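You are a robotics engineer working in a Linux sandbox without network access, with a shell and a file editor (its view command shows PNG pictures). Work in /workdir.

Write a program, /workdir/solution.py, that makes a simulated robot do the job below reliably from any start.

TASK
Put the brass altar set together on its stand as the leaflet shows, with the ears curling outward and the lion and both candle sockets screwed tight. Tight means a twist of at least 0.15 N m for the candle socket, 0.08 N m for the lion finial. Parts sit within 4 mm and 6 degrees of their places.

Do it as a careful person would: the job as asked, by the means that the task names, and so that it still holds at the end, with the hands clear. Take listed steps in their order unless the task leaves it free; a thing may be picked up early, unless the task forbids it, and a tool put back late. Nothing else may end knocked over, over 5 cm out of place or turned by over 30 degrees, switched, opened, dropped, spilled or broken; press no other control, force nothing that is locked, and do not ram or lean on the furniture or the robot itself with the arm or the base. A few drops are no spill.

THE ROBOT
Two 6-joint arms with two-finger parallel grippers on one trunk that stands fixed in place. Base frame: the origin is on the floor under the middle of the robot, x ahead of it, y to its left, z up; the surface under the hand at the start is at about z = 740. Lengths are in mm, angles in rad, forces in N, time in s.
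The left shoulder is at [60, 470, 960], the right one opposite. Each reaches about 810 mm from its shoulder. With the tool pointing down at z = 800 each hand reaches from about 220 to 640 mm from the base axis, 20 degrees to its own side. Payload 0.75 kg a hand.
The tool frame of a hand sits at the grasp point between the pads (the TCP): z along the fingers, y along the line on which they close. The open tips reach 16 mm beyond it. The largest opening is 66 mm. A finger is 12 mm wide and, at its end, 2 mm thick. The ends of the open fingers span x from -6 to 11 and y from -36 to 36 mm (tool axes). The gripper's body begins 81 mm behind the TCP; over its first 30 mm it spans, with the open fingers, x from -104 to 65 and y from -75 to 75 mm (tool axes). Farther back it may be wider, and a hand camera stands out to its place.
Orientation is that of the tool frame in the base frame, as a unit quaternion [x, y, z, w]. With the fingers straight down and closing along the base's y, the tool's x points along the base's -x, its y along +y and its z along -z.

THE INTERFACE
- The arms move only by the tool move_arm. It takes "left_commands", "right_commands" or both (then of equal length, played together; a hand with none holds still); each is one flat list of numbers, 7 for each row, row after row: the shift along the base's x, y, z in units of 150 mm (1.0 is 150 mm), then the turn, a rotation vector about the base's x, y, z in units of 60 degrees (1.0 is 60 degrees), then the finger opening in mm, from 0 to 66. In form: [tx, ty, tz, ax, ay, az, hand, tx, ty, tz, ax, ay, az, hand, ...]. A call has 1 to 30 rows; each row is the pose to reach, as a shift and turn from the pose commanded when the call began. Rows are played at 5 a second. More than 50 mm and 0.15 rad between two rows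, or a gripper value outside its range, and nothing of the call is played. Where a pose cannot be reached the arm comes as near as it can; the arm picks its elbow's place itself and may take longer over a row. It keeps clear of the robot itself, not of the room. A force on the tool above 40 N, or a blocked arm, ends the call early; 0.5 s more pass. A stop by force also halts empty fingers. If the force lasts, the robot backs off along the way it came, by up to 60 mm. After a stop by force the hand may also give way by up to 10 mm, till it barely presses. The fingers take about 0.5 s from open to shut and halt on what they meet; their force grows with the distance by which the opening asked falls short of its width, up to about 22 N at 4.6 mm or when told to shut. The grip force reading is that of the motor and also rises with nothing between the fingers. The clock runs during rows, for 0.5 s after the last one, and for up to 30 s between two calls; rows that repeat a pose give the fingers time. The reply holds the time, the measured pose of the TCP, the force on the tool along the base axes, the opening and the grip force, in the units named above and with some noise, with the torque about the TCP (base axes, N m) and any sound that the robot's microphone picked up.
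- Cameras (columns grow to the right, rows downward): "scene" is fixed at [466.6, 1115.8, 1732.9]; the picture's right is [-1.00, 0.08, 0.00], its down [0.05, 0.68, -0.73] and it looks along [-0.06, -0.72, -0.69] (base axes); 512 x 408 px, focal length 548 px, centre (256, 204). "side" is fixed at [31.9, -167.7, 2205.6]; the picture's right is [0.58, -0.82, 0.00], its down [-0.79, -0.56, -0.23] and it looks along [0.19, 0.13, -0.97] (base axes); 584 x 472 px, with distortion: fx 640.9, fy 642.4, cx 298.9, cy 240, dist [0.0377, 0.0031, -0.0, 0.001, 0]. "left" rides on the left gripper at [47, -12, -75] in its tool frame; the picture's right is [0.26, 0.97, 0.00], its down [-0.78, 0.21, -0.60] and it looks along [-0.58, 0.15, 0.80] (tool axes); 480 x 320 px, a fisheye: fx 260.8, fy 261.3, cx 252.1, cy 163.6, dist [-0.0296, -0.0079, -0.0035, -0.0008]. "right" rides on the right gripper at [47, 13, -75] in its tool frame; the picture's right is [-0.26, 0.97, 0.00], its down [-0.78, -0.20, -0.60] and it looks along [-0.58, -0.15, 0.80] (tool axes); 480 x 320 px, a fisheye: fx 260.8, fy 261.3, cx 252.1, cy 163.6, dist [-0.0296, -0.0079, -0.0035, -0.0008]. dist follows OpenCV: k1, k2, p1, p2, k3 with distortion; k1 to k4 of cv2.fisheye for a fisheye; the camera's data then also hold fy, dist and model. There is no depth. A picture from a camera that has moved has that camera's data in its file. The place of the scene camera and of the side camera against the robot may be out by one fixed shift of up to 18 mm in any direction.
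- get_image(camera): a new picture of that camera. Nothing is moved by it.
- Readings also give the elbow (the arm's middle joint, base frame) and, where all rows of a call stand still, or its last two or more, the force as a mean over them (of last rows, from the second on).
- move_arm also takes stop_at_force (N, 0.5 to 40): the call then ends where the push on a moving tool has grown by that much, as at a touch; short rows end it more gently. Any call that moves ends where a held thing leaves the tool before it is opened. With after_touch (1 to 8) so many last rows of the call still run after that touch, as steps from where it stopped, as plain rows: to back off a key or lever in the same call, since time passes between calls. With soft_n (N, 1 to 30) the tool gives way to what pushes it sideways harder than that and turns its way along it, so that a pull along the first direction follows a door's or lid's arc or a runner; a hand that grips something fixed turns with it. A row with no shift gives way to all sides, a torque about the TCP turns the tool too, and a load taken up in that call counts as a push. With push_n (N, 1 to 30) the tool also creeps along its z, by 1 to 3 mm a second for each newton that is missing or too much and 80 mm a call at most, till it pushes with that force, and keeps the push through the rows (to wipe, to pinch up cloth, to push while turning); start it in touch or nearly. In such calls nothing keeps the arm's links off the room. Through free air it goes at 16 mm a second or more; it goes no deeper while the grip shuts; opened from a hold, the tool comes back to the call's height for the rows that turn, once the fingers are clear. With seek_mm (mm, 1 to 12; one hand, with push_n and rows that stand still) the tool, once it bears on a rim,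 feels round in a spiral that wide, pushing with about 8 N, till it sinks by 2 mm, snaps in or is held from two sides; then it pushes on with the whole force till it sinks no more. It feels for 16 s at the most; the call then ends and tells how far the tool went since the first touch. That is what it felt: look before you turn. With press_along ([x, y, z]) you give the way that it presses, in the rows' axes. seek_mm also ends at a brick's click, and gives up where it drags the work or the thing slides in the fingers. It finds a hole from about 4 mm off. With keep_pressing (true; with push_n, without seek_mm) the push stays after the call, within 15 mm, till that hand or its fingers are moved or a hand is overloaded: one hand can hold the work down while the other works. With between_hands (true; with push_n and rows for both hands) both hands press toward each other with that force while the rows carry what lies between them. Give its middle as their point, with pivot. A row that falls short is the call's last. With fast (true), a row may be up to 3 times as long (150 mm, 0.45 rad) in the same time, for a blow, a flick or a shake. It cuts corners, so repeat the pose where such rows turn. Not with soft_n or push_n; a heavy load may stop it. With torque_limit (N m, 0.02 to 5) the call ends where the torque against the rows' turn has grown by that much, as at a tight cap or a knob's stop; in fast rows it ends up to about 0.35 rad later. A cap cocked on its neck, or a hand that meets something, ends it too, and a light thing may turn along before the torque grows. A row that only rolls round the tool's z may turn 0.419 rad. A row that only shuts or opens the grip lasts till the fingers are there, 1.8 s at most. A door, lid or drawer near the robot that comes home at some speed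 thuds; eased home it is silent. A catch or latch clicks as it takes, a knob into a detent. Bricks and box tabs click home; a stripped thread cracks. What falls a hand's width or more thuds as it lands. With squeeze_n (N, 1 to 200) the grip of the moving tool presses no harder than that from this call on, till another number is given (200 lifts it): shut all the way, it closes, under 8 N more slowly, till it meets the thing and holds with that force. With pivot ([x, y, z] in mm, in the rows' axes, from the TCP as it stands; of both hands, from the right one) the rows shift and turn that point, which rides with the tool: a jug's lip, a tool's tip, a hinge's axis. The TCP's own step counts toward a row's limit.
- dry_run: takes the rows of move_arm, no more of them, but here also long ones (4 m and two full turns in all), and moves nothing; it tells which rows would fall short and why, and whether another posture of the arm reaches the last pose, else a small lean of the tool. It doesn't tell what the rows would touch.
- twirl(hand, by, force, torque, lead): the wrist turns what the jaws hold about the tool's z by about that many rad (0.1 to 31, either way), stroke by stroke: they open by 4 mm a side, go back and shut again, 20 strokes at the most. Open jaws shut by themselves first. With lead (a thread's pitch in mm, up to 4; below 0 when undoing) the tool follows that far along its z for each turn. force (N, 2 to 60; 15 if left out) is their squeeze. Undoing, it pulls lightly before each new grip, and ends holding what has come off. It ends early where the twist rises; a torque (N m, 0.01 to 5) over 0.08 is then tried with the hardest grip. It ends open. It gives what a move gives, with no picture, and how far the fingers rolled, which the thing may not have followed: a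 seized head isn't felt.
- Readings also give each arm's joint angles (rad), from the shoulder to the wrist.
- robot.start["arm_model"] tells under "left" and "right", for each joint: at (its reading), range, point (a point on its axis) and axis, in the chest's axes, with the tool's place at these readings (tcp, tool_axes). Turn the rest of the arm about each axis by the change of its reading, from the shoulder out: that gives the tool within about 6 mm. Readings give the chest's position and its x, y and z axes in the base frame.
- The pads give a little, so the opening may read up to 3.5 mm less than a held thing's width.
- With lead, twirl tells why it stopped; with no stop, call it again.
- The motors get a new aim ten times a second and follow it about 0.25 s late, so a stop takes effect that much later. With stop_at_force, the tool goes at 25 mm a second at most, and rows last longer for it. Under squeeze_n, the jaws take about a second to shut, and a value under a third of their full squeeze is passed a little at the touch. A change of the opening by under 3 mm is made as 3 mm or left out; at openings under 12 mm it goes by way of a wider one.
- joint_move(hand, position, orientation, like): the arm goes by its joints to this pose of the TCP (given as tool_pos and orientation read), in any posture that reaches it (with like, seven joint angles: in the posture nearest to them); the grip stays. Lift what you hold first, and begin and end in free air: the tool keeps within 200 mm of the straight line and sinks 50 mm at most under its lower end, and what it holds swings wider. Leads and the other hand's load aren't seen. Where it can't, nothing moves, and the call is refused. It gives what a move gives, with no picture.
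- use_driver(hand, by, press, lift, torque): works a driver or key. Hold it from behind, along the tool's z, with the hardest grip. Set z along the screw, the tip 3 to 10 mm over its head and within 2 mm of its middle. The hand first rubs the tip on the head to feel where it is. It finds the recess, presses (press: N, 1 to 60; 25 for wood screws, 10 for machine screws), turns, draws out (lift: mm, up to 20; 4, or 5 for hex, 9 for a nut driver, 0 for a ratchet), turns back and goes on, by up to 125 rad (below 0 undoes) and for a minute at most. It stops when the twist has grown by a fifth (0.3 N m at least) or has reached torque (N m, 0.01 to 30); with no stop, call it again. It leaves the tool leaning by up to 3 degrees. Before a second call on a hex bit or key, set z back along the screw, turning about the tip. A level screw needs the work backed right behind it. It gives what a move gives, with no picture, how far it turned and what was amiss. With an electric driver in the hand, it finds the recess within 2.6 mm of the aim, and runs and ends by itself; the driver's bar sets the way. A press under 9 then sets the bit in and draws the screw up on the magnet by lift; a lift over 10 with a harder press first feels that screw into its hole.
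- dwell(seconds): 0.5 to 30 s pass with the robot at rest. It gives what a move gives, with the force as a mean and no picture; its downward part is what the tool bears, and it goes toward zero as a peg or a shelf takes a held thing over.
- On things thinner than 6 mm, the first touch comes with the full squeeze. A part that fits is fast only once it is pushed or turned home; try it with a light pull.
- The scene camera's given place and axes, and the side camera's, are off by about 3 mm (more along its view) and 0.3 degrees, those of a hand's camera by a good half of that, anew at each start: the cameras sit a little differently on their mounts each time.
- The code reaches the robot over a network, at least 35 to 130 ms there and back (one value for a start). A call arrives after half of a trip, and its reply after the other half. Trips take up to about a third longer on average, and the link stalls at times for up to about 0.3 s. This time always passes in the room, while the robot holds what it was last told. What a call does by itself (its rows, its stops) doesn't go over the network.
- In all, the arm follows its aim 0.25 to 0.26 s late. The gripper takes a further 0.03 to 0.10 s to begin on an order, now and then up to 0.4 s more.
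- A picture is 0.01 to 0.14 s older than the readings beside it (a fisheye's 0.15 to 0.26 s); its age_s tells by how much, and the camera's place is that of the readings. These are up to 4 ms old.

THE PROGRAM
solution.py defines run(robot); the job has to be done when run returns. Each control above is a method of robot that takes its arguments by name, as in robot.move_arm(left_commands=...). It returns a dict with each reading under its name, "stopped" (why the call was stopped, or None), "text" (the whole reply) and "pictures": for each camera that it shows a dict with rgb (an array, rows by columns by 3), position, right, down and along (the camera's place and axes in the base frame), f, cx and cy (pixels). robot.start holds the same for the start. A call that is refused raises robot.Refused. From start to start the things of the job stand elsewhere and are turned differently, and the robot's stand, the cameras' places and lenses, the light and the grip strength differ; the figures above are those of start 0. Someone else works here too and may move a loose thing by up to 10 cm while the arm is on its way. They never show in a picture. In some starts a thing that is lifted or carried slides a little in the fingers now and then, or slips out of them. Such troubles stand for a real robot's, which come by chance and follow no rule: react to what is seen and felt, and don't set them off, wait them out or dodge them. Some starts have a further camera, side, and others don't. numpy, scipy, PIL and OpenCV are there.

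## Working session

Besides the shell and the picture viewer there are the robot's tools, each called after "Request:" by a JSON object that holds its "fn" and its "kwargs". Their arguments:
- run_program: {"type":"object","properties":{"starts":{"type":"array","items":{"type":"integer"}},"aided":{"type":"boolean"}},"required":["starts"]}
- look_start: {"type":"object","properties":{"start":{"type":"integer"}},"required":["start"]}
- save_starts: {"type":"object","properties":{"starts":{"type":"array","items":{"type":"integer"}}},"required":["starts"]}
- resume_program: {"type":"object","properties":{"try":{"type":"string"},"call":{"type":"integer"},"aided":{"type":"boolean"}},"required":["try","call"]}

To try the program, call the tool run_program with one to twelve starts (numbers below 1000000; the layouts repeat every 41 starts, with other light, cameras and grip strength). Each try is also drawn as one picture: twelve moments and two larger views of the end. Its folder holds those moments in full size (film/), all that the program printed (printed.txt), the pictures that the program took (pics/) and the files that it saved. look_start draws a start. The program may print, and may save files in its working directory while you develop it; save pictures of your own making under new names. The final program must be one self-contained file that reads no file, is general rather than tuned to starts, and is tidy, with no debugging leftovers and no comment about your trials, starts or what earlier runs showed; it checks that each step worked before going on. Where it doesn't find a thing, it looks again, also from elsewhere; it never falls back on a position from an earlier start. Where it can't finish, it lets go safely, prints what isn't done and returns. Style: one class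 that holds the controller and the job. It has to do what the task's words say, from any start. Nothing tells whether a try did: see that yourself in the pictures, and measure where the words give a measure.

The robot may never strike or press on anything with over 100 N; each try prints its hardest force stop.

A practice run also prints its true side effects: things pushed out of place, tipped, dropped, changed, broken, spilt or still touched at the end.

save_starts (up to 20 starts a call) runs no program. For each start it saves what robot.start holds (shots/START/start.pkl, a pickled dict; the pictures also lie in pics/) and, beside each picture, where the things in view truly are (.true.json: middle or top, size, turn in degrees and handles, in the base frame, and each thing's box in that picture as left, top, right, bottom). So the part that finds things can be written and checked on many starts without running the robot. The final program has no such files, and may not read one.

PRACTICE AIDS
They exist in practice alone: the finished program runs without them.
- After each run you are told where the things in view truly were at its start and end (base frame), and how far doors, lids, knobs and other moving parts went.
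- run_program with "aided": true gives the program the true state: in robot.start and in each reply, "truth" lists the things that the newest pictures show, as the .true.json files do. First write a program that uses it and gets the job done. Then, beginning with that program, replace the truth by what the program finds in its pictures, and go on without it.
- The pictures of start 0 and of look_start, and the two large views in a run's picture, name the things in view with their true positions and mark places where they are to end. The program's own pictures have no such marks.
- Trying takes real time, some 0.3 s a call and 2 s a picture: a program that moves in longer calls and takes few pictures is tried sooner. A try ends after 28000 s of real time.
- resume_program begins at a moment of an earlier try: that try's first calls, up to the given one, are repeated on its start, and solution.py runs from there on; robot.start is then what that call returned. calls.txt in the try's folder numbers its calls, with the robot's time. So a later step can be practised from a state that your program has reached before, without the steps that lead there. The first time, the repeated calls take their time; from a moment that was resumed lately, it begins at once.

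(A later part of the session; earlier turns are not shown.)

```bash
cd /workdir && cat src/f_plan.py
```

```text
    # ------------------------------------------------------------ planning

    def solids(self, without=()):
        """The solids of the things that stand about."""
        return self.ghosts + [entry for thing in self.things for entry in placed(thing.form.solids, thing.T)
                              if not (thing.lost or thing.holder or any(thing is other for other in without))]

    def fixed_solids(self, arm, parked=False):
        """The table, the robot's platform and the other arm, as it stands or at its rest."""
        other = self.other(arm)
        links = self.links(other, REST * MIRROR[other.hand] if parked else None)
        limbs = [(links[5] @ at(-20, 0, -105), np.array([88, 78, 122]), 30)]
        limbs += [(links[link] @ at(z=150), np.array([55, 55, 195]), 55) for link in (1, 2)]
        return [solid(2000, 2000, 0, TABLE_Z)] + ROBOT_SOLIDS + limbs

    def free_space(self, T, balls, solids):
        """For each pose, how far balls that ride on it are from the solids and from things that aren't of the job."""
        cells = np.rint((carry(T, balls[:, :3]) - np.r_[GRID[0, 0], TABLE_Z + CELL]) / (2 * CELL)).astype(int)
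        room = self.room[tuple(np.moveaxis(np.clip(cells, 0, np.array(self.room.shape) - 1), -1, 0))]
        return np.minimum(clearance(T, balls, solids), (room - balls[:, 3] - CELL).min(-1))

    def strain(self, arm, P):
        """How awkward tool poses are for an arm's joints."""
        q = self.joints(arm, P)
        ends = ramp(q - LOWER, *MARGINS[0]) + ramp(UPPER - q, *MARGINS[1])
        return 1.5 * ends.sum(-1) + 2 * ramp(q[..., 4], 7 * DEG, 28 * DEG) + 0.15 * q[..., 3] ** 2 + 0.03 * q[..., 5] ** 2

    def crowding(self, arm, P, opening, thing, bases):
        """How closely the arm passes other things at these tool poses; the fingers may be near the thing's bases."""
        fixed, others = self.fixed_solids(arm, True), self.solids([thing, *bases])
        below = [entry for base in bases for entry in placed(base.form.solids, base.T)]
        cost = 2 * ramp(self.free_space(P, GRIPPER_BALLS, fixed + others + below), 3, 25)
        rows = np.flatnonzero(np.isfinite(cost))
        P, fingers = P[rows], finger_balls(opening)
        links = self.links(arm, self.joints(arm, P))
        cost[rows] += (2 * ramp(self.free_space(P, fingers, others + fixed[1:]), 1.5, 14)
                       + 0.5 * ramp(clearance(P, fingers, below + fixed[:1]), 0, 5)
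                       + sum(ramp(self.free_space(links[link], balls, fixed + others + below), 8, 35)
                             for link, balls in LINK_BALLS))
        return cost

    def grip_costs(self, arm, thing, places, holds, rise, bases=(), keep=24):
        """The cost of each hold at each place, and of the way up from it, for each of the places' like turns."""
        P = places[:, None] @ np.array([hold.T for hold in holds])[:, None]
        stages = [(0, 0), (rise + 20, 0), (35, 35), (17, 17)] + [(h, 0) for h in np.arange(25, rise + 10, 30)]
        cost = self.strain(arm, P)
        for stage in stages[1:3]:
            rows = np.isfinite(cost)
            cost[rows] = np.maximum(cost[rows], self.strain(arm, raised(P[rows], *stage)))
        cost[cost > np.sort(cost, -1)[..., min(keep, cost.shape[-1]) - 1, None]] = np.inf
        widths, worst = np.array([hold.width for hold in holds])[:, None], np.zeros(cost.shape)
        for width, stage in itertools.product(np.unique(widths), stages):
            rows = np.isfinite(cost + worst) & (widths == width)
            if rows.any():
                worst[rows] = np.maximum(worst[rows], self.crowding(arm, raised(P[rows], *stage), opening_for(width),
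                                                                    thing, bases))
        return cost + worst

    def goal(self, seat):
        if seat.base is None:
            return seat.T
        return (seat.base.thing.T if seat.base.thing else self.goal(seat.base)) @ seat.T

    def turns_at(self, seat, thing):
        """The ways in which a thing may be turned in a seat."""
        count = 24 if thing.form.thread and seat.base else thing.form.turns
        return at(yaw=np.arange(count) * 2 * np.pi / count)

    def bases_of(self, seat):
        """The things under a seat."""
        bases = [] if seat.base is None else [seat.base.thing] + self.bases_of(seat.base)
        return bases + [s.thing for s in self.seats if seat.base is s.base and s.done and s.T[2, 3] < seat.T[2, 3]]

    def pick_costs(self, arm, thing):
        places = thing.T @ at(yaw=np.arange(thing.form.turns) * 2 * np.pi / thing.form.turns)
        bases, rise = (self.bases_of(thing.seat), thing.seat.rise) if thing.seat else ([], 15)
        bases = bases + [rack for rack in self.all_of("rack") if not rack.lost and thing.kind in ("ear", "candle")]
        return self.grip_costs(arm, thing, places[None], thing.form.holds, rise, bases)[0], places

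    def seat_costs(self, arm, thing, seat, holds):
        places = self.goal(seat) @ self.turns_at(seat, thing)
        return self.grip_costs(arm, thing, places[None], holds, seat.rise, self.bases_of(seat))[0]

    def spare_places(self, thing, count):
        """Poses at which a thing could be set down on the table."""
        form = thing.form
        cells = GRID[::2, ::2][self.bare > form.mesh.radius + 15]
        cells = cells[(cells[:, 0] > 240) & (length(cells - (400, 0)) < 520)]
        cells = cells[self.rng.permutation(len(cells))[:12 * count]]
        apart = clearance(at(*cells.T, TABLE_Z + 10), np.zeros((1, 4)), self.solids([thing]), 150.0)
        cells = cells[apart > form.footing + 22][:count]
        rests = np.array(form.rests[:1] if lean_of(form.rests[0]) < 0.1 else form.rests)
        yaws = self.rng.uniform(0, 2 * np.pi, len(cells))
        return at(*cells.T, TABLE_Z, yaws) @ rests[self.rng.integers(len(rests), size=len(cells))]

    def relay_costs(self, thing, holds):
        """Places on the table, and what each hold costs each arm there."""
        places = self.spare_places(thing, 60 if thing.form.turns > 2 else 240)
        turned = places[:, None] @ at(yaw=np.arange(thing.form.turns) * 2 * np.pi / thing.form.turns)
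        costs = [self.grip_costs(arm, thing, turned, holds, 15, keep=2).min(2) for arm in self.arms]
        return places, np.stack(costs, 1)

    def swap_costs(self, thing, holds):
        """Poses in the air, and for each pair of a left and a right hold the best pose to change hands and its cost."""
        count = 1500
        poses = pose(self.rng.uniform((280, -200, 860), (560, 250, 1060), (count, 3)),
                     Rotation.from_quat(self.rng.normal(size=(count, 4))).as_rotvec())
        tools, solids = np.array([hold.T for hold in holds]), self.solids([thing])
        costs = []
        for arm in self.arms:
            P = poses @ tools[:, None]
            cost = self.strain(arm, P)
            cost[cost > 1.5] = np.inf
            rows = np.isfinite(cost)
            cost[rows] += self.strain(arm, raised(P[rows], 0, 45)) + ramp(self.free_space(
                P[rows], np.r_[GRIPPER_BALLS[::2], finger_balls(30)[::4]], solids + self.fixed_solids(arm)[:-3]), 35, 40)
            costs.append(cost + 0.004 * (poses[:, 2, 3] - 860))
        balls = [np.r_[GRIPPER_BALLS + [0, 0, 0, 10], finger_balls(opening_for(hold.width)), finger_balls(hold.width)]
                 for hold in holds]
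        spots = [carry(hold.T, b[:, :3]) for hold, b in zip(holds, balls)]
        total, best = np.full((2, len(holds), len(holds)), np.inf)
        for h, k in itertools.product(range(len(holds)), repeat=2):
            both = costs[0][h] + costs[1][k]
            if tools[h, :3, 2] @ tools[k, :3, 2] < 0.2 and both.min() < 3:
                apart = (cdist(spots[h], spots[k]) - balls[h][:, 3:] - balls[k][:, 3]).min()
                total[h, k], best[h, k] = both.min() + ramp(apart, 3, 10), both.argmin()
        return poses[np.where(np.isfinite(total), best, 0).astype(int)], total

    def plan(self, thing, seat, relay=True):
        """The cheapest way for a thing to its seat: straight, or with changes of grip on the table or in the air.
        Gives the cost and the first leg: its arm and hold, and the seat, or the pose and hold to change hands in.
        Without a seat, the thing is to go where it can still be taken when the parts before it are in place."""
        holds = list(thing.form.holds)
        own = np.array([hold.cost for hold in holds])
        if thing.holder:
            holds.append(Rec(T=inverse(thing.T), width=thing.holder.hold.width))
            own, picks = np.r_[own, np.inf], np.full((2, len(holds)), np.inf)
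            picks[HANDS.index(thing.holder.hand), -1] = 0
        else:
            ghosts, self.ghosts = self.ghosts, []
            picks = np.array([self.pick_costs(arm, thing)[0].min(1) + own for arm in self.arms])
            self.ghosts = ghosts
        for other, hand, hold in self.shunned:
            picks[HANDS.index(hand)] += [0.7 * (other is thing and hold is option) for option in holds]
        ends = np.array([self.seat_costs(arm, thing, seat, holds).min(1) if seat else np.full(len(holds), np.inf)
                         for arm in self.arms])
        a, h = np.unravel_index(np.argmin(picks + ends), picks.shape)
        legs = [Rec(cost=picks[a, h] + ends[a, h], arm=self.arms[a], hold=holds[h], seat=seat, swap=None)]
        if relay and legs[0].cost > RELAY_COST + 1.5:
            places, there = self.relay_costs(thing, holds)
            poses, swaps = self.swap_costs(thing, holds)
            swaps = np.array([swaps, swaps.T]) + (RELAY_COST if seat and thing.form.kg < 0.2 else np.inf)
            way = RELAY_COST + 0.002 * length(places[:, :3, 3] - self.where(thing)[:3, 3])
            onward = ends if seat else np.zeros(ends.shape)
            for _ in range(3):
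                by_table = there + (way + (there + own + onward).min((1, 2)))[:, None, None]
                by_air = swaps + (own + onward[::-1])[:, None]
                onward = np.minimum(onward, np.minimum(by_table.min(0, initial=np.inf), by_air.min(2)))
            if len(places):
                p, a, h = np.unravel_index(np.argmin(by_table + picks), by_table.shape)
                spot = Rec(kind=thing.kind, base=None, T=places[p], rise=0.0, play=2.0)
                legs.append(Rec(cost=by_table[p, a, h] + picks[a, h], arm=self.arms[a], hold=holds[h], seat=spot, swap=None))
            a, h, k = np.unravel_index(np.argmin(by_air + picks[..., None]), by_air.shape)
            legs.append(Rec(cost=by_air[a, h, k] + picks[a, h], arm=self.arms[a], hold=holds[h], seat=None,
                            swap=(poses[(h, k)[::1 - 2 * a]], holds[k])))
        return min(legs, key=lambda leg: leg.cost)

    def best_stroke(self, seat):
        """The arm, the hold and the falling yaws, 5 degrees apart, of the best stroke for screwing a part."""
        thing, options = seat.thing, []
        yaws = -np.arange(144) * 5 * DEG
        places = pose(thing.T[:3, 3]) @ at(yaw=yaws)
        for arm in self.arms:
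            costs = self.grip_costs(arm, thing, places[None, :72], thing.form.thread.holds, -10, self.bases_of(seat), 72)
            for hold, cost in zip(thing.form.thread.holds, np.tile(costs[0], 2)):
                smooth = np.r_[False, abs(np.diff(self.joints(arm, places @ hold.T), axis=0)).max(1) < 16 * DEG]
                for limit in (1.5, 2.5, 4.0):
                    first = 0
                    for k in range(144):
                        if cost[k] > limit or not smooth[k]:
                            first = k + 1
                        elif k - first >= 8:
                            options.append((30 / (k - first) + 0.35 * limit + 2 * hold.cost, arm, hold, yaws[first:k + 1]))
        if not options:
            raise RuntimeError(f"no hand can turn the {thing.kind}")
        return min(options, key=lambda option: option[0])[1:]

    def route(self, arm, q, opening):
        """The shortest of some ways to these joint angles that keeps clear of everything, and its room to spare.
        An empty hand keeps high; a load stays low."""
        balls = np.r_[GRIPPER_BALLS, finger_balls(arm.gap if arm.held else max(opening, arm.gap))]
        if arm.held:
            balls = np.r_[balls, np.c_[carry(arm.held.T, arm.held.form.balls[:, :3]), np.full(24, 3.0)]]
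        solids, lift = self.solids() + self.fixed_solids(arm), np.array([0, -1, 0.15, 0, 0.85, 0]) * DEG
        ways = [[arm.q + a * lift, q + b * lift] for a, b in itertools.product((0, 3, 6, 10, 15, 22, 30), repeat=2)]
        ways += [[end + self.rng.uniform(0, 35) * lift + self.rng.normal(0, size, 6) * [4, 6, 12, 10, 15, 15] * DEG
                  for end in (arm.q, q)] for size in np.linspace(0.3, 2, 120)]
        ways = [np.array([arm.q, *np.clip(way, *ROOMY), q]) for way in ways]
        best = (-np.inf, None)
        for stops in sorted(ways, key=lambda way: length(np.diff(way, axis=0) * [3, 3, 2, 1, 1, 0.5]).sum()):
            count = np.ceil(length(np.diff(stops, axis=0) * [3, 3, 2, 1, 1, 0.6]) / (6 * DEG)).astype(int) + 1
            links = self.links(arm, np.concatenate([np.linspace(*ends, n) for *ends, n in zip(stops, stops[1:], count)]))
            space = np.min([self.free_space(links[link], b, solids) for link, b in LINK_BALLS + [(5, balls)]], 0)
            height = (carry(links[5], balls[:, :3])[..., 2] - balls[:, 3]).min(1) - TABLE_Z
            first, last = (length(links[5][:, :3, 3] - links[5][end, :3, 3]) for end in (0, -1))
            spare = space + 3 - np.minimum(np.minimum(space[0] + 0.15 * first, space[-1] + 0.15 * last), 28)
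            if not arm.held:
                wanted = np.minimum(np.minimum(height[0] + 0.6 * first, height[-1] + 0.6 * last), 190)
                spare = np.minimum(spare, 0.05 * (height - wanted + 30))
            best = max(best, (spare.min() + 3 * min(space.min() - min(space[0], space[-1], 3), 0), stops[1:]),
                       key=lambda entry: entry[0])
            if best[0] >= 0:
                break
        return best

    def travel(self, arm, q, opening=None):
        opening = arm.opening if opening is None else opening
        spare, stops = self.route(arm, q, opening)
        if spare < -3: self.say("travel spare", round(spare, 1))  # dev
        if spare < -20:
            raise RuntimeError(f"the {arm.hand} arm has no free way")
        if self.swing(arm, stops, 24.0 if arm.held else 36.0, opening=opening):
            raise RuntimeError(f"the {arm.hand} arm was stopped on its way")

    def other(self, arm):
        return self.arms[arm is self.arms[0]]

    def park(self, arm):
        if abs(arm.q - REST * MIRROR[arm.hand]).max() > 6 * DEG:
            self.travel(arm, REST * MIRROR[arm.hand])

    def viewpoint(self, arm, points, shunned=(), steep=0.0, nearest=140.0):
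        """Joint angles, with a free way there, at which an arm's camera shows some points well: from across the
        shunned lines of sight, and with a sight that falls by about so much. None if there are none."""
        count, middle = 8000, np.mean(points, 0)
        sight = unit(self.rng.normal(size=(count, 3)))
        sight[:, 2] = -abs(sight[:, 2])
        far = self.rng.uniform(nearest, nearest + 300, count)
        right = unit(cross(sight, self.rng.normal(size=(count, 3))))
        eye = pose(middle - far[:, None] * sight)
        eye[:, :3, :3] = np.stack([right, cross(sight, right), sight], -1)
        P = eye @ pose(turn=(-14 * DEG, 0, 0)) @ inverse(arm.mount)
        q = self.joints(arm, P)
        cost = 0.5 * self.strain(arm, P) + far / 80 + 4 * (sight[:, 2] + steep) ** 2
        cost[((q < ROOMY[0]) | (q > ROOMY[1])).any(1)] = np.inf
        cost += sum(3 * (sight @ line) ** 2 for line in shunned)
        order = np.argsort(cost)[:500]
        order = order[np.isfinite(cost[order])]
        P, eye, cost = P[order], eye[order, :3, 3], cost[order]
        solids, q = self.solids() + self.fixed_solids(arm), self.joints(arm, P)
        links, other = self.links(arm, q), self.other(arm)
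        for link, balls in LINK_BALLS + [(5, np.r_[GRIPPER_BALLS, finger_balls(66)])]:
            cost += ramp(self.free_space(links[link], balls, solids), 25, 40)
        balls = np.r_[GRIPPER_BALLS, finger_balls(other.gap)]
        spots = carry(self.tool(other), balls[:, :3])
        for point in points:
            rays = unit(eye - point)
            reach = np.clip((spots - point) @ rays.T, 0, 500)
            miss = length((spots - point)[:, None] - reach[..., None] * rays) - balls[:, 3:]
            marks = pose(point + rays[:, None] * np.arange(16, 220, 6)[:, None])
            hidden = (miss.min(0) < 1) | (clearance(marks, np.zeros((1, 4)), self.solids(), 5.0).min(1) < 0)
            cost += 6.0 * hidden / len(points)
        return next((q[k] for k in np.argsort(cost)[:6] if np.isfinite(cost[k]) and self.route(arm, q[k], 66)[0] > -8),
                    None)
```

```bash
cd /workdir && cat src/g_work.py
```

```text
    # ------------------------------------------------------------ looking

    def survey(self):
        """Pictures of the whole table from both hands."""
        cams = []
        for arm, other in (self.arms, self.arms[::-1]):
            self.swing(other, [REST * MIRROR[other.hand]], opening=66)
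            for q in SURVEY * MIRROR[arm.hand]:
                self.swing(arm, [q], opening=66)
                cams.append(self.picture(arm))
        return cams

    def study(self, cams):
        self.find_stand(cams)
        self.search(cams)
        self.reabsorb(cams)
        self.search(cams)
        self.search(cams, split=True)
        self.map_room([self.pose_camera(cam) for cam in cams])

    def follow(self, cams, thing, reach):
        """Fits a thing to the last of these pictures. Where it suits them clearly better after a shift within a
        reach, it is taken to have shifted."""
        before, frame = self.belief(), PADS if thing.holder else pose(thing.T[:3, 3])
        self.loosen(thing, 0.05 * reach, frame)
        self.absorb(cams[-1], [thing])
        stay, fit = self.belief(), thing.fit
        if fit is not None and fit < 0.7:
            self.believe(before)
            carrier = self.tool(thing.holder) if thing.holder else np.eye(4)
            T = best_pose([self.pose_camera(cam, thing) for cam in cams], thing.form.mesh, carrier @ thing.T,
                          carrier @ frame, reach, self.rng, 5)[0]
            self.put(thing, inverse(carrier) @ T, 0.25 * reach, thing.holder, frame)
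            for cam in cams:
                self.absorb(cam, [thing])
            if (thing.fit or 0) < max(fit + 0.1, 0.3):
                self.believe(stay)
            else: self.say("shifted", thing.kind, round(fit, 2), round(thing.fit, 2), twist_of(inverse(frame) @ thing.T @ inverse(before[2][(thing.span[0] - 48) // 6][0]) @ frame) / spread(1, 1))  # dev

    def look(self, arm, thing=None, reach=None, also=()):
        """Takes a picture and learns from it; a thing may be sought in it within a reach."""
        cam = self.picture(arm)
        self.absorb(cam, [other for other in self.things if other is not thing])
        if thing:
            self.follow([*also, cam], thing, reach)
        return cam

    def seek(self, thing):
        """Looks for a lost thing round the place where it was last, and then all over the table."""
        cams, lines = [], []
        spot = np.r_[thing.T[:2, 3], TABLE_Z + 20]
        for arm in sorted(self.arms, key=lambda arm: length(SHOULDER[arm.hand][:3, 3] - spot)):
            self.park(self.other(arm))
            for steep in (1.0, 0.75):
                q = self.viewpoint(arm, [spot], lines[-2:], steep, 260.0)
                if q is not None:
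                    self.travel(arm, q, 66)
                    cams.append(self.look(arm))
                    lines.append(unit((spot - cams[-1].T[:3, 3]) * [1, 1, 0]))
            self.search(cams)
            if not thing.lost:
                return
        for arm in self.arms[::-1]:
            self.park(self.other(arm))
            for q in SURVEY * MIRROR[arm.hand]:
                self.travel(arm, q, 66)
                cams.append(self.look(arm))
            self.search(cams)
            self.search(cams, split=True)
            if not thing.lost:
                return
        raise RuntimeError(f"the {thing.kind} isn't to be seen")

    # ------------------------------------------------------------ taking and placing

    def move(self, arm, *goals, **options):
        """A straight move that has to get there."""
        stopped = self.line(arm, *goals, **options)
        if stopped or length(self.tool(arm)[:3, 3] - goals[-1][:3, 3]) > 9:
            raise RuntimeError(f"the {arm.hand} hand was stopped short")

    def settle(self, arm, target, within, tries=3):
        """Brings the tool to a pose, as closely as its readings tell."""
        for _ in range(tries):
            miss = twist_of(inverse(target) @ self.tool(arm))
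            if length(miss[3:]) < within and length(miss[:3]) < 1.2 * within * DEG:
                break
            self.move(arm, target, speed=12.0)

    def leave(self, arm):
        """Takes a hand out of the narrow place that it is in."""
        steps, arm.way_out = arm.way_out, []
        goals = list(itertools.accumulate(steps, lambda T, step: raised(T, *step), initial=self.tool(arm)))[1:]
        if goals:
            self.line(arm, *goals, speed=10.0)

    def reach_for(self, arm, thing, grasp, width, up):
        """Brings the open fingers round a thing, to the tool pose grasp in its frame, and looks at it on the way."""
        reach = SLIDE if thing.holder else spread((0, 0, 8 * (thing.form.turns < 3)), (7, 7, 0))
        known, back = self.where(thing), 35 if up else 45
        self.travel(arm, self.joints(arm, raised(known @ grasp, up, back)), opening_for(width))
        self.look(arm, thing, reach)
        self.say("near", thing.kind, thing.fit and round(thing.fit, 2), "moved", twist_of(inverse(known) @ self.where(thing)) / spread(1, 1))  # dev
        if thing.fit is not None and thing.fit < 0.25 and not thing.holder:
            self.unseat(thing)
            thing.lost = True
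            raise RuntimeError(f"the {thing.kind} is no longer where it was")
        self.settle(arm, raised(self.where(thing) @ grasp, up, back), 2.5)
        arm.way_out = [(up, back)]
        self.move(arm, self.where(thing) @ grasp, speed=10.0)
        self.look(arm, thing, 0.5 * reach)
        self.say("at", thing.fit and round(thing.fit, 2), "off", twist_of(inverse(self.where(thing) @ grasp) @ self.tool(arm)) / spread(1, 1))  # dev
        self.settle(arm, self.where(thing) @ grasp, 1.0, 2)

    def shut(self, arm, thing, hold):
        before = self.tool(arm)  # dev
        self.fingers(arm, 0)
        self.say("gap", arm.gap, "of", hold.width, "moved", twist_of(inverse(before) @ self.tool(arm))[3:])  # dev
        if not max(hold.width - 6, 0.4 * hold.width) < arm.gap < hold.width + 6.5:
            raise RuntimeError(f"the fingers missed the {thing.kind}")

    def take_over(self, arm, thing, hold):
        """Notes that a thing now rides in the fingers, which have centred it."""
        T = inverse(self.tool(arm)) @ self.where(thing)
        T = at(y=-carry(T, hold.point)[1]) @ T
        self.put(thing, T, spread((1.0, 1.5, 2.0), (0.8, 0.3, 0.6)), arm, pose(carry(T, hold.point)))
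        arm.held, arm.hold = thing, hold

    def unseat(self, thing):
        if thing.seat:
            thing.seat.thing, thing.seat.done, thing.seat = None, False, None

    def pick(self, arm, thing, hold):
        costs, places = self.pick_costs(arm, thing)
        index = next(k for k, option in enumerate(thing.form.holds) if option is hold)
        grasp = inverse(thing.T) @ places[costs[index].argmin()] @ hold.T
        self.park(self.other(arm))
        self.shunned.append((thing, arm.hand, hold))
        self.reach_for(arm, thing, grasp, hold.width, 35)
        self.shut(arm, thing, hold)
        self.take_over(arm, thing, hold)
        arm.way_out = [((thing.seat.rise if thing.seat else 15) + 20, 0)]
        self.unseat(thing)
        self.leave(arm)
        self.look(arm, thing, SLIDE)
        self.say("held", thing.fit and round(thing.fit, 2), "in hand", twist_of(grasp @ thing.T) / spread(1, 1), "gap", arm.gap)  # dev
        self.shunned.pop()

    def hand_over(self, arm, T, hold):
        """Holds a thing out at a pose, where the other hand takes it."""
        thing, taker = arm.held, self.other(arm)
        self.park(taker)
        self.travel(arm, self.joints(arm, T @ inverse(thing.T)))
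        self.look(arm, thing, SLIDE)
        self.settle(arm, T @ inverse(thing.T), 3.0)
        self.reach_for(taker, thing, hold.T, hold.width, 0)
        self.shut(taker, thing, hold)
        taker.way_out, arm.way_out, arm.held = [], [(0, 45)], None
        self.take_over(taker, thing, hold)
        self.fingers(arm, opening_for(arm.hold.width))
        self.look(arm, thing, SLIDE)
        self.leave(arm)
        self.look(taker, thing, SLIDE)
        self.say("taken", thing.fit and round(thing.fit, 2), "in hand", twist_of(hold.T @ thing.T) / spread(1, 1), "gap", taker.gap)  # dev

    def offset(self, thing, seat):
        """Where a thing's foot is against its seat, along the base's axes."""
        return self.where(thing)[:3, 3] - self.goal(seat)[:3, 3]

    def align(self, arm, seat, target, lines):
        """Brings the held thing just over its seat's mouth, while the other hand watches from the side, across
        the lines of sight that have been used."""
        thing, viewer = arm.held, self.other(arm)
        self.look(arm, thing, SLIDE)
        self.settle(arm, target(seat.rise + 7), 1.5, 2)
        own = self.look(arm, thing, SLIDE)
        foot = self.where(thing)[:3, 3]
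        points = [foot + 4 * UP, foot - 11 * UP, carry(self.where(thing), thing.form.mesh.middle)]
        lines += [] if lines else [unit(foot - own.T[:3, 3])]
        q = self.viewpoint(viewer, points, lines[-2:], 0.3) if seat.base else None
        if q is not None:
            self.travel(viewer, q, 66)
            before, fit = self.offset(thing, seat), thing.fit  # dev
            cam = self.look(viewer, thing, SLIDE, [own])
            lines.append(unit(foot - cam.T[:3, 3]))
            self.say("view", fit and round(fit, 2), thing.fit and round(thing.fit, 2), length(foot - cam.T[:3, 3]).round(), "cos", (lines[-1] @ lines[0]).round(2), "changed", self.offset(thing, seat) - before)  # dev
        for attempt in range(6):
            self.move(arm, target(seat.rise + 10), target(seat.rise + 3), speed=5.0, rest=3)
            self.look(arm if q is None or attempt % 2 else viewer, thing, SLIDE)
            self.say("hover", self.offset(thing, seat) - seat.rise * UP, "lean", (lean_of(self.where(thing)) / DEG).round(1))  # dev
            tilt = lean_of(inverse(self.goal(seat)) @ self.where(thing))
            if length(self.offset(thing, seat)[:2]) < seat.play * (1 + 0.1 * attempt) and tilt < (1.3 + 0.2 * attempt) * DEG:
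                break

    def place(self, arm, seat):
        thing, lines = arm.held, []
        hold = Rec(T=inverse(thing.T), width=arm.hold.width)
        turn = self.turns_at(seat, thing)[self.seat_costs(arm, thing, seat, [hold])[0].argmin()]

        def target(height):
            return raised(self.goal(seat) @ turn @ inverse(thing.T), height)

        def tell(what):  # dev
            self.say(what, "off", twist_of(inverse(self.goal(seat) @ turn) @ self.where(thing)) / spread(1, 1), "F", arm.force, "fit", thing.fit and round(thing.fit, 2))  # dev

        self.park(self.other(arm))
        self.travel(arm, self.joints(arm, target(seat.rise + 20)))
        arm.way_out = [(25, 0)]
        for attempt in range(4):
            self.align(arm, seat, target, lines)
            self.line(arm, target(max(seat.rise - 9, -3)), speed=3.0, learn=False)
            self.look(arm, thing, SLIDE)
            tell("entered")  # dev
            sunk = seat.rise - self.offset(thing, seat)[2]
            if not seat.base or sunk > (1.0 if thing.form.thread else min(4.0, seat.rise - 3.0)):
                break
            self.line(arm, target(seat.rise + 8), speed=5.0, learn=False)
        else:
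            raise RuntimeError(f"the {thing.kind} doesn't go in")
        arm.way_out = [(seat.rise + 20, 0)]
        self.park(self.other(arm))
        if seat.rise > 7 and not thing.form.thread:
            self.line(arm, target(-3), speed=8.0, learn=False)
            tell("down")  # dev
        self.let_go(arm, seat)
        arm.way_out = [(35, 35)]
        self.leave(arm)
        self.look(arm, thing, spread(3, 4))
        tell("left")  # dev
        arm.way_out = [(seat.rise - 30, 0)] * (seat.rise > 30)
        self.leave(arm)
        if seat.base:
            seat.done = not thing.form.thread and self.sits(seat)

    def let_go(self, arm, seat):
        thing, T = arm.held, self.where(arm.held)
        arm.held = None
        if seat.base:
            T, thing.seat, seat.thing = righted(T), seat, thing
            self.jog(seat)
        self.put(thing, T, spread((0.5, 0.5, 1.5), (1, 1, 1.5)) if seat.base else spread(2, 1.5), frame=pose(T[:3, 3]))
        self.fingers(arm, opening_for(arm.hold.width))

    def jog(self, seat):
        """Allows that the things under a seat have been pushed about in their play."""
        for base in self.bases_of(seat):
            share = 0.2 if base.kind == "stand" else 1.0
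            self.loosen(base, share * spread((0.1, 0.1, 1.0 * (base.form.turns < 3)), (0.6, 0.6, 0.05)))

    def sits(self, seat):
        """Whether a part is seen to sit in its seat."""
        offset, thing = self.offset(seat.thing, seat), seat.thing
        return length(offset[:2]) < 3.5 and offset[2] < 3.5 and lean_of(thing.T) < 5 * DEG

    # ------------------------------------------------------------ screwing

    def turn(self, arm, axis, angle, speed, **options):
        """Turns the tool clockwise about an upright axis. Returns why it stopped and how far it turned."""
        start = self.tool(arm)
        way = self.joints(arm, about(axis, at(yaw=-np.linspace(0, angle, 60))) @ start)
        stopped = self.play(arm, self.paced(arm, np.unwrap(way, axis=0), speed), learn=False, **options)
        return stopped, (20 * DEG - yaw_of(self.tool(arm) @ inverse(start))) % (2 * np.pi) - 20 * DEG

    def stroke(self, arm, thing, span, drags):
        """Turns a gripped part by up to an angle while pressing on it, in small steps once its twist rises.
        Drags collects the wrist's twists while the part runs freely. Returns the angle and the highest twist."""
        thread, axis, turned, twist, highest, steps = thing.form.thread, pose(thing.T[:3, 3]), 0.0, 0.0, 0.0, 0
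        while span - turned > 3 * DEG and twist < thread.twist + 0.13:
            arm.press = thread.press
            if steps:
                stopped, angle = self.turn(arm, axis, 3.5 * DEG, 12.0, rest=1)
            else:
                stopped, angle = self.turn(arm, axis, min(span - turned, 180 * DEG), 38.0, rest=1, torque_limit=0.07)
            along = -self.tool(arm)[:3, 2]
            turned, twist = turned + angle, (arm.torque @ along - np.median(drags)) / along[2]
            self.say("turned", round(turned / DEG), "twist", round(twist, 2), "M", arm.torque, "F", arm.force, "gap", arm.gap, "z", round(self.tool(arm)[2, 3] - axis[2, 3], 1))  # dev
            if stopped and "torque" not in stopped or arm.gap < thread.holds[0].width - 5:
                break
            if not stopped and not steps:
                drags.append(arm.torque @ along)
            steps, highest = 3 if stopped or twist > 0.06 else max(steps - 1, 0), max(highest, twist)
        arm.press = 0.0
        self.play(arm, arm.q[None], learn=False, rest=1)
        return turned, highest

    def screw(self, seat):
        """Screws the part that stands on its thread down, stroke by stroke, until it is tight."""
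        thing, thread = seat.thing, seat.thing.form.thread
        arm, hold, yaws = self.best_stroke(seat)
        self.say("screw", arm.hand, "pitch", np.round(lean_of(hold.T @ DOWN) / DEG), "span", round((yaws[0] - yaws[-1]) / DEG))  # dev
        self.park(self.other(arm))
        drags, total, twist = [0.1], 0.0, 0.0
        while twist < thread.twist + 0.13:
            if total > 2 * np.pi * (seat.rise + 1):
                raise RuntimeError(f"the {thing.kind} doesn't get tight")
            first = 0
            if thread.flats is not None:
                off = abs(wrap(yaws[:-6, None] - yaw_of(thing.T) - thread.flats, np.pi)).min(1)
                first = np.argmin(np.maximum(off, 8 * DEG) + 0.12 * (yaws[0] - yaws[:-6]))
            poses = pose(thing.T[:3, 3]) @ at(yaw=yaws) @ hold.T
            if total:
                way = self.joints(arm, poses[first:max(last, first) + 1][::-1])
                self.swing(arm, way, 42.0)
                self.look(arm, thing, spread((0, 0, 25 * (thing.form.turns < 3)), (2, 2, 2)))
                self.say("stroke", "off", self.offset(thing, seat), "yaw", round(yaw_of(thing.T) / DEG), "total", round(total / DEG), "fit", thing.fit and round(thing.fit, 2))  # dev
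                self.settle(arm, pose(thing.T[:3, 3]) @ at(yaw=yaws[first]) @ hold.T, 1.2, 2)
            else:
                self.reach_for(arm, thing, inverse(thing.T) @ poses[first], hold.width + 2, 35)
            self.shut(arm, thing, hold)
            angle, twist = self.stroke(arm, thing, yaws[first] - yaws[-1], drags)
            self.fingers(arm, opening_for(hold.width + 2), 2)
            total, last = total + max(angle, 20 * DEG), min(first + int(angle / (5 * DEG)), len(yaws) - 1)
            if thing.form.turns < 3:
                thing.T = about(pose(thing.T[:3, 3]), at(yaw=-angle)) @ thing.T
            thing.T = raised(thing.T, -angle / (2 * np.pi) * (self.offset(thing, seat)[2] > 0))
            self.loosen(thing, spread((0.3, 0.3, 8 * (thing.form.turns < 3)), (0.6, 0.6, 0.3)))
            self.jog(seat)
        self.leave(arm)
        self.look(arm, thing, spread((0, 0, 25 * (thing.form.turns < 3)), (2, 2, 2)))
        self.say("tight", round(twist, 2), "total", round(total / DEG), "off", self.offset(thing, seat), "yaw", round(yaw_of(thing.T) / DEG))  # dev
        seat.done = self.sits(seat)

    # ------------------------------------------------------------ the job

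    def next_leg(self, seats):
        """A thing for one of these seats, which are for one kind of part, and its first leg."""
        things = [thing for thing in self.all_of(seats[0].kind) if not (thing.seat and thing.seat.done or thing.lost)]
        legs = [[self.plan(thing, seat, relay=False) for seat in seats] for thing in things]
        pairings = [list(zip(order, range(len(seats)))) for order in itertools.permutations(range(len(things)))]
        pairs = min(pairings, key=lambda pairs: sum(min(legs[t][s].cost, 12) for t, s in pairs))
        t, s = min(pairs, key=lambda pair: (not things[pair[0]].holder, legs[pair[0]][pair[1]].cost))
        return things[t], self.plan(things[t], seats[s]) if legs[t][s].cost > RELAY_COST + 1.5 else legs[t][s]

    def carry_out(self, thing, leg):
        self.say("leg", thing.kind, leg.arm.hand, "cost", round(leg.cost, 2), "pitch", np.round(lean_of(leg.hold.T @ DOWN) / DEG), "width", leg.hold.width, "swap" if leg.swap else "relay" if leg.seat is None or leg.seat.base is None else "")  # dev
        if leg.cost == np.inf:
            raise RuntimeError(f"no hand can bring the {thing.kind} to its place")
        if not thing.holder:
            self.pick(leg.arm, thing, leg.hold)
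        if leg.swap:
            self.hand_over(leg.arm, *leg.swap)
        else:
            self.place(leg.arm, leg.seat)

    def hemmed_in(self):
        """A loose thing that the parts before it would put out of reach, and its leg to a better place."""
        for thing in self.things[2:]:
            if not (thing.lost or thing.seat or thing.kind == "ear"):
                last = max(k for k, seat in enumerate(self.seats) if seat.kind == thing.kind)
                self.ghosts = [entry for seat in self.seats[:last] if not seat.thing
                               for entry in placed(KINDS[seat.kind].solids, self.goal(seat))]
                later = min((self.pick_costs(arm, thing)[0].min(1) + [hold.cost for hold in thing.form.holds]).min()
                            for arm in self.arms)
                leg = self.plan(thing, None) if later > 4.5 and self.ghosts else None
                self.ghosts = []
                if leg and leg.cost < later + RELAY_COST:
                    return thing, leg
        return None

    def step(self):
        """Does the next piece of the job."""
        kind = next(seat.kind for seat in self.seats if not seat.done)
        seats = [seat for seat in self.seats if seat.kind == kind and not seat.done]
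        lost = [thing for thing in self.all_of(kind) if thing.lost]
        loose = [seat for seat in seats if seat.thing and seat.thing.form.thread]
        self.mark(kind)  # dev
        if lost:
            self.seek(lost[0])
        elif loose:
            self.screw(loose[0])
        else:
            early = self.hemmed_in() if kind in ("burner", "foot") and not any(arm.held for arm in self.arms) else None
            self.carry_out(*(early or self.next_leg(seats)))

    def recover(self):
        """Brings the hands out of where something went wrong."""
        for arm in self.arms:
            arm.press = 0.0
            if not arm.held and arm.opening < 1:
                self.fingers(arm, opening_for(max(arm.gap, arm.hold.width if arm.hold else 0)))
            self.leave(arm)

    def work(self):
        if self.room is None:
            self.study(self.survey())
        mishaps = 0
        while mishaps < MISHAPS and not all(seat.done for seat in self.seats):
            try:
                self.step()
            except RuntimeError as mishap:
                print(f"Trying again: {mishap}.")
                mishaps += 1
                self.recover()
        for arm in self.arms:
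            self.park(arm)


def run(robot):
    AltarJob(robot).work()
```

```bash
cd /workdir && cat build.py dev/wrap.py dev/off.py dev/plan1.py dev/sh.py dev/t1.py
```

```text
"""build.py [final]: concatenates src into build/prog.py and solution.py (with the dev wrapper unless 'final')."""
import glob, re, sys, os
parts=[re.sub(r'^from [a-z]_\w+ import \*\n','',open(f).read(),flags=re.M).strip('\n') for f in sorted(glob.glob('/workdir/src/[a-z]_*.py'))]
text=parts[0]
for p in parts[1:]:
    text+=('\n\n' if p.startswith('    ') else '\n\n\n')+p
text+='\n'
os.makedirs('/workdir/build',exist_ok=True)
open('/workdir/build/prog.py','w').write(text)
if 'final' in sys.argv:
    text=''.join(l for l in text.splitlines(True) if not l.rstrip().endswith('# dev'))
    open('/workdir/solution.py','w').write(text)
else:
    extra=open('/workdir/dev/wrap.py').read()
    for a in sys.argv[1:]: extra+='\n'+(open(a).read() if os.path.exists(a) else a)+'\n'
    open('/workdir/solution.py','w').write(text+'\n\n'+extra)
print(len(text.splitlines()),'lines')
import pickle, time, os, sys, traceback, copy
np.set_printoptions(precision=2, suppress=True, linewidth=200)
RESUME = None


def pack(reply):
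    r = dict(reply)
    r['pictures'] = {c: {**p, 'rgb': cv2.imencode('.png', np.asarray(p['rgb']))[1]} for c, p in reply.get('pictures', {}).items()}
    return r


class Logged:
    def __init__(s, robot):
        s.robot, s.start, s.Refused, s.count, s.wall = robot, robot.start, robot.Refused, 0, 0.0
        s.f = open('log.pkl', 'wb'); s.truth = {}; s.clock = 0; s.old = {}
        s.put('start', {}, robot.start)

    def put(s, name, k, r):
        pickle.dump(('call', s.count, name, k, pack(r)), s.f); s.f.flush()
        s.clock = r.get('clock', s.clock)
        if r.get('truth'): s.truth = r['truth']

    def __getattr__(s, name):
        def call(**k):
            t = time.time(); s.count += 1
            if s.count in s.old:
                assert s.old[s.count][0] == name, (s.count, name)
                r = dict(s.old[s.count][2]); r['pictures'] = {c: {**p, 'rgb': cv2.imdecode(p['rgb'], 1)} for c, p in r['pictures'].items()}
                s.put(name, k, r)
                return r
            r = getattr(s.robot, name)(**k); s.wall += time.time() - t
            s.put(name, k, r)
            return r
        return call


class Dev(AltarJob):
    def state(s):
        d = {k: v for k, v in vars(s).items() if k not in ('robot',)}
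        forms = [t.form for t in s.things]
        for t in s.things: t.form = None
        b = pickle.dumps(d)
        for t, f in zip(s.things, forms): t.form = f
        return b

    def restore(s, b):
        vars(s).update(pickle.loads(b))
        for t in s.things: t.form = KINDS[t.kind]

    def mark(s, tag, *more):
        import zlib
        print(f'== {s.robot.count} t={s.robot.clock:.0f} cpu={time.process_time():.0f} {tag}', flush=True)
        open(f'state_{s.robot.count}.z', 'wb').write(zlib.compress(s.state(), 1))

    def say(s, *a):
        if s.robot.count + 1 in getattr(s.robot, 'old', ()): return
        print(f'[{s.robot.count}]', *a, flush=True)

    def picture(s, arm):
        cam = super().picture(arm); cam.call = s.robot.count
        return cam

    def absorb(s, cam, *a, **k):
        before = [(None if t.lost else inverse(s.pose_camera(cam).T) @ s.where(t)) for t in s.things]
        out = super().absorb(cam, *a, **k)
        if hasattr(s.robot, 'f'):
            pickle.dump(('seen', getattr(cam, 'call', 0), cam.arm.hand, cam.T, [T for _, T in cam.bodies[:4]],
                         [(t.kind, b, inverse(cam.T) @ s.where(t), t.fit, t.holder is not None) for t, b in zip(s.things, before) if not t.lost]), s.robot.f)
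        return out


def run(robot):
    t0 = time.time()
    robot = Logged(robot)
    if RESUME:
        import zlib
        job = Dev.__new__(Dev); job.robot = robot; robot.count = RESUME[1]
        if len(RESUME) > 2:
            with open(f'/workdir/runs/{RESUME[2]}/log.pkl', 'rb') as f:
                while RESUME[3] not in robot.old:
                    r = pickle.load(f)
                    if r[0] == 'call': robot.old[r[1]] = r[2:]
        job.restore(zlib.decompress(open(f'/workdir/runs/{RESUME[0]}/state_{RESUME[1]}.z', 'rb').read()))
    else:
        job = Dev(robot)
    try:
        job.work()
    except Exception:
        print(traceback.format_exc()[-1500:])
    job.mark('end')
    print(f'wall {time.time() - t0:.0f} in calls {robot.wall:.0f}')
import sys; sys.path[:0]=['/workdir/build','/workdir/dev']
from prog import *
from util import save, grid, truth, start
import glob, zlib
exec(open('/workdir/dev/wrap.py').read().split('def run(')[0])
NAMES={'altar stand':'stand','candlestick foot':'foot','brass baluster':'baluster','wax catcher':'catcher','brass sleeve':'sleeve','altar candle':'candle','brass incense burner':'burner','burner ear':'ear','burner lid':'lid','candle socket':'socket','lion finial':'lion'}
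def folder(tag): return sorted(glob.glob(f'/workdir/runs/{tag}*'),key=len)[0] if not os.path.isdir(f'/workdir/runs/{tag}') else f'/workdir/runs/{tag}'
def log(tag):
    calls={}; seen={}
    with open(folder(tag)+'/log.pkl','rb') as f:
        while True:
            try: r=pickle.load(f)
            except Exception: break
            if r[0]=='call': calls[r[1]]=r[2:]
            else: seen[r[1]]=r[2:]
    return calls,seen
def unpack(r):
    r=dict(r); r['pictures']={c:{**p,'rgb':cv2.imdecode(p['rgb'],1)} for c,p in r['pictures'].items()}; return r
class Replay:
    Refused=RuntimeError
    def __init__(s,calls,count=0): s.calls=calls; s.count=count; s.start=unpack(calls[min(calls)][2]); s.clock=0
    def __getattr__(s,name):
        if name in('f','old'): raise AttributeError
        def call(**k):
            s.count+=1; assert s.calls[s.count][0]==name,(s.count,name); return unpack(s.calls[s.count][2])
        return call
class Off(Dev):
    def mark(s,*a): pass
def state(tag,n):
    job=Off.__new__(Off); job.restore(zlib.decompress(open(f'{folder(tag)}/state_{n}.z','rb').read())); job.robot=Replay(log(tag)[0],n); return job
def surveyed(tag):
    job=Off(Replay(log(tag)[0])); return job,job.survey()
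def compare(job,tr):
    st=job.things[0]; ts=[t for t in tr if t['name']=='altar stand'][0]
    d=np.array(ts['centre'])[:2]-st.T[:2,3]; out=f'shift {d.round(1)} dyaw {wrap(ts["yaw"]-yaw_of(st.T)/DEG,180):.2f} '
    for t in job.things[1:]:
        if t.lost: out+=f' {t.kind}:LOST'; continue
        c=[x for x in tr if NAMES[x['name']]==t.kind]
        if not c: continue
        V=t.form.mesh.V; mid=carry(job.where(t),(V.min(0)+V.max(0))/2)
        e=min((np.array(x['centre'])[:2]-mid[:2]-d for x in c),key=length)
        out+=f' {t.kind[:3]}:{length(e):.1f}'
    return out
def overlay(p,bodies,s=2,colors=None):
    cam=read_camera(p); im=cv2.resize(np.array(p['rgb']),None,fx=s,fy=s,interpolation=cv2.INTER_CUBIC)
    e=visible_edges(cam,bodies,range(len(bodies)),2.5)
    if e is not None:
        for (u,v),b in zip(e.uv,e.body):
            cv2.circle(im,(int((u+.5)*s*4),int((v+.5)*s*4)),2 if s<3 else 4,(0,255,0) if bodies[b][0] in FINGERS[:0] or any(bodies[b][0] is f for f in FINGERS) else (255,0,255),-1,shift=2)
    return im
def shot(L,n,s=2,before=False,plain=False):
    calls,seen=L; p=list(unpack(calls[n][2])['pictures'].values())[0]
    if plain or n not in seen: im=cv2.resize(np.array(p['rgb']),None,fx=s,fy=s,interpolation=cv2.INTER_CUBIC)
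    else:
        hand,T,F,th=seen[n]
        im=overlay(p,list(zip(FINGERS*2,F))+[(KINDS[k].mesh,b if before else a) for k,b,a,fit,held in th if b is not None or not before],s)
    cv2.putText(im,str(n),(5,18),0,.6,(255,255,0),2); return im
def topview(job,s=4):
    h=(job.room<1).sum(2)*8; im=np.zeros(h.shape+(3,),np.uint8); im[...,1]=np.clip(job.bare,0,60)*1.5+30*(job.bare>0); im[...,0]=np.clip(h*0.7+60*(h>0),0,255)
    im=cv2.resize(im,None,fx=s,fy=s,interpolation=cv2.INTER_NEAREST)
    for t in job.things:
        if t.lost: continue
        P=carry(job.where(t),t.form.mesh.V); uv=((P[:,:2]-GRID[0,0])/8+.5)[:,::-1]*s
        cv2.polylines(im,[cv2.convexHull(uv.astype(np.int32))],True,(255,255,0),1)
    return np.ascontiguousarray(im[::-1,::-1])
PAL=np.array([(0,0,0),(255,220,0),(120,60,20),(255,0,0),(255,170,140),(60,60,60),(0,160,160),(0,0,255)])
def classes(cam): return np.clip(np.tensordot(cam.stuff/255,PAL,(0,0)),0,255).astype(np.uint8)
import re
def notes(r): return [l[:220] for l in r['text'].split('\n') if not re.match(r'(left|right)(_| joints allow)|clock|chest',l)]
def qof(r,h): return np.array(r[h+'_joint angles'])[JOINTS]*SENSE[h]
"""Plans all steps on layouts from the truth (no motion)."""
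from off import *
def layout(n):
    class R: start=start(n)
    job=Off(R); tr=truth(n); job.robot=Replay({0:(0,0,pack(start(n)))})
    for x in tr:
        t=next(t for t in job.all_of(NAMES[x['name']]) if t.lost); V=t.form.mesh.V; mid=(V.min(0)+V.max(0))/2
        T=at(*x['centre'][:2],TABLE_Z+5*(t.kind in('ear','candle')),x['yaw']*DEG)@at(-mid[0],-mid[1])
        job.put(t,T,spread(1,1))
    c=[t.T[:3,3] for t in job.all_of('candle')]; e=job.all_of('ear')[0]
    job.put(job.all_of('rack')[0],at(*np.mean(c,0)[:2],TABLE_Z,yaw_of(e.T)),spread(1,1))
    st=job.things[0].T; cells=GRID[::2,::2]; X,Y=cells[...,0],cells[...,1]
    near=min(t.T[0,3] for t in job.things if not t.lost)-45
    far=max([near+440]+[t.T[0,3]+t.form.footing+8 for t in job.things if not t.lost and -420<t.T[1,3]<100 and t.kind not in('stand','rack')])
    taken=(X>far)&(Y>-400)&(Y<70); table=(X>near)&(X<near+700)&(Y>-600)&(Y<680)
    job.room=ndimage.distance_transform_edt(~np.repeat(taken[...,None],42,2),8).astype(np.float32); job.bare=ndimage.distance_transform_edt(table&~taken,8)
    for t in job.things:
        if t.lost:
            P=job.spare_places(t,50); P=P[length(P[:,:3,3]-st[:3,3]).argsort()[8]]
            if t.kind=='lion': P=P@t.form.rests[1]
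            job.put(t,P,spread(1,1))
    return job
def simulate(job):
    out=''; tries=0
    while not all(s.done for s in job.seats):
        kind=next(s.kind for s in job.seats if not s.done); seats=[s for s in job.seats if s.kind==kind and not s.done]
        early=job.hemmed_in() if kind in('burner','foot') and not any(a.held for a in job.arms) and tries<4 else None
        t,leg=early or job.next_leg(seats); h=leg.hold
        pitch=lean_of(h.T@DOWN)/DEG*np.sign(-h.T[2,0]+1e-9); tag='E' if early else '~' if leg.swap else '*' if leg.seat.base is None else ''
        if leg.cost>2.5 or tag: out+=f' {t.kind[:3]}{tag}:{leg.arm.hand[0]}{pitch:.0f}/w{h.width:.0f}={leg.cost:.1f}'
        tries+=1
        for a in job.arms: a.held=None
        if leg.swap and tries<5 and leg.cost<np.inf:
            o=job.other(leg.arm); o.held,o.hold,t.holder,t.T=t,leg.swap[1],o,inverse(leg.swap[1].T); continue
        seat=leg.seat if leg.cost<np.inf and tries<5 else seats[0]
        t.T,t.holder=job.goal(seat),None
        if seat.base is not None:
            t.seat,seat.thing,seat.done=seat,t,True; tries=0
            if t.form.thread:
                try:
                    arm,h,y=job.best_stroke(seat); span=(y[0]-y[-1])/DEG
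                    if span<200: out+=f' [{kind[:3]} {arm.hand[0]}{lean_of(h.T@DOWN)/DEG:.0f}:{span:.0f}]'
                except RuntimeError: out+=f' [{kind} NONE]'
    return out
if __name__=='__main__':
  for n in map(int,sys.argv[1:]):
    t=time.time(); print(n,simulate(layout(n)),f'{time.time()-t:.0f}s',flush=True)
from off import *
L=log(sys.argv[1]); args=sys.argv[2:]; s=1; cols=4; kw={}
ns=[]
for a in args:
    if a.startswith('s='): s=float(a[2:])
    elif a.startswith('c='): cols=int(a[2:])
    elif a in('plain','before'): kw[a]=True
    elif '-' in a: lo,hi=map(int,a.split('-')); ns+=[n for n in L[0] if lo<=n<=hi and L[0][n][0]=='get_image']
    else: ns.append(int(a))
save('a.png',grid([shot(L,n,s,**kw) for n in ns],cols))
from plan1 import *
for n in range(41):
    job=layout(n); t=job.all_of('burner')[0]; out=''
    res=[]
    for arm in job.arms:
        p=job.pick_costs(arm,t)[0].min(1); w=np.array([h.width for h in t.form.holds])
        res.append((p[w>50].min(),p[w<50].min()))
    res=np.array(res)
    if res[:,0].min()>1.5:
        d=[t.T[:2,3]-SHOULDER[h][:2,3] for h in HANDS]
        print(n,t.T[:2,3],'yaw',round(yaw_of(t.T)/DEG),'dist',[round(length(x)) for x in d],'rel',[round(wrap(np.arctan2(x[1],x[0])-yaw_of(t.T),np.pi)/DEG) for x in d],res.ravel())
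```

```bash
cd /workdir/dev && export OMP_NUM_THREADS=1 && time python t1.py
```

```text
1 [716. 132.] yaw 19 dist [738, 890] rel [-46, 24] [inf inf inf inf]
5 [657. 169.] yaw -90 dist [669, 874] rel [63, -43] [ inf 0.17  inf  inf]
13 [619. 106.] yaw -98 dist [667, 803] rel [65, -36] [ inf 0.16  inf  inf]
15 [672. 454.] yaw -90 dist [612, 1108] rel [89, -34] [ inf 0.07  inf  inf]
18 [768. 238.] yaw -142 dist [745, 1001] rel [-56, 7] [inf 1.2 inf inf]
23 [627.  90.] yaw 21 dist [683, 797] rel [-55, 24] [ inf 0.19  inf  inf]
30 [639. 343.] yaw 78 dist [593, 998] rel [90, -23] [ inf 0.08  inf  inf]
38 [661. 386.] yaw 79 dist [607, 1046] rel [-87, -24] [ inf 0.08  inf  inf]
40 [668. 456.] yaw -92 dist [608, 1108] rel [-89, -31] [ inf 0.08  inf  inf]
real	0m6.298s
user	0m5.901s
sys	0m0.300s
```

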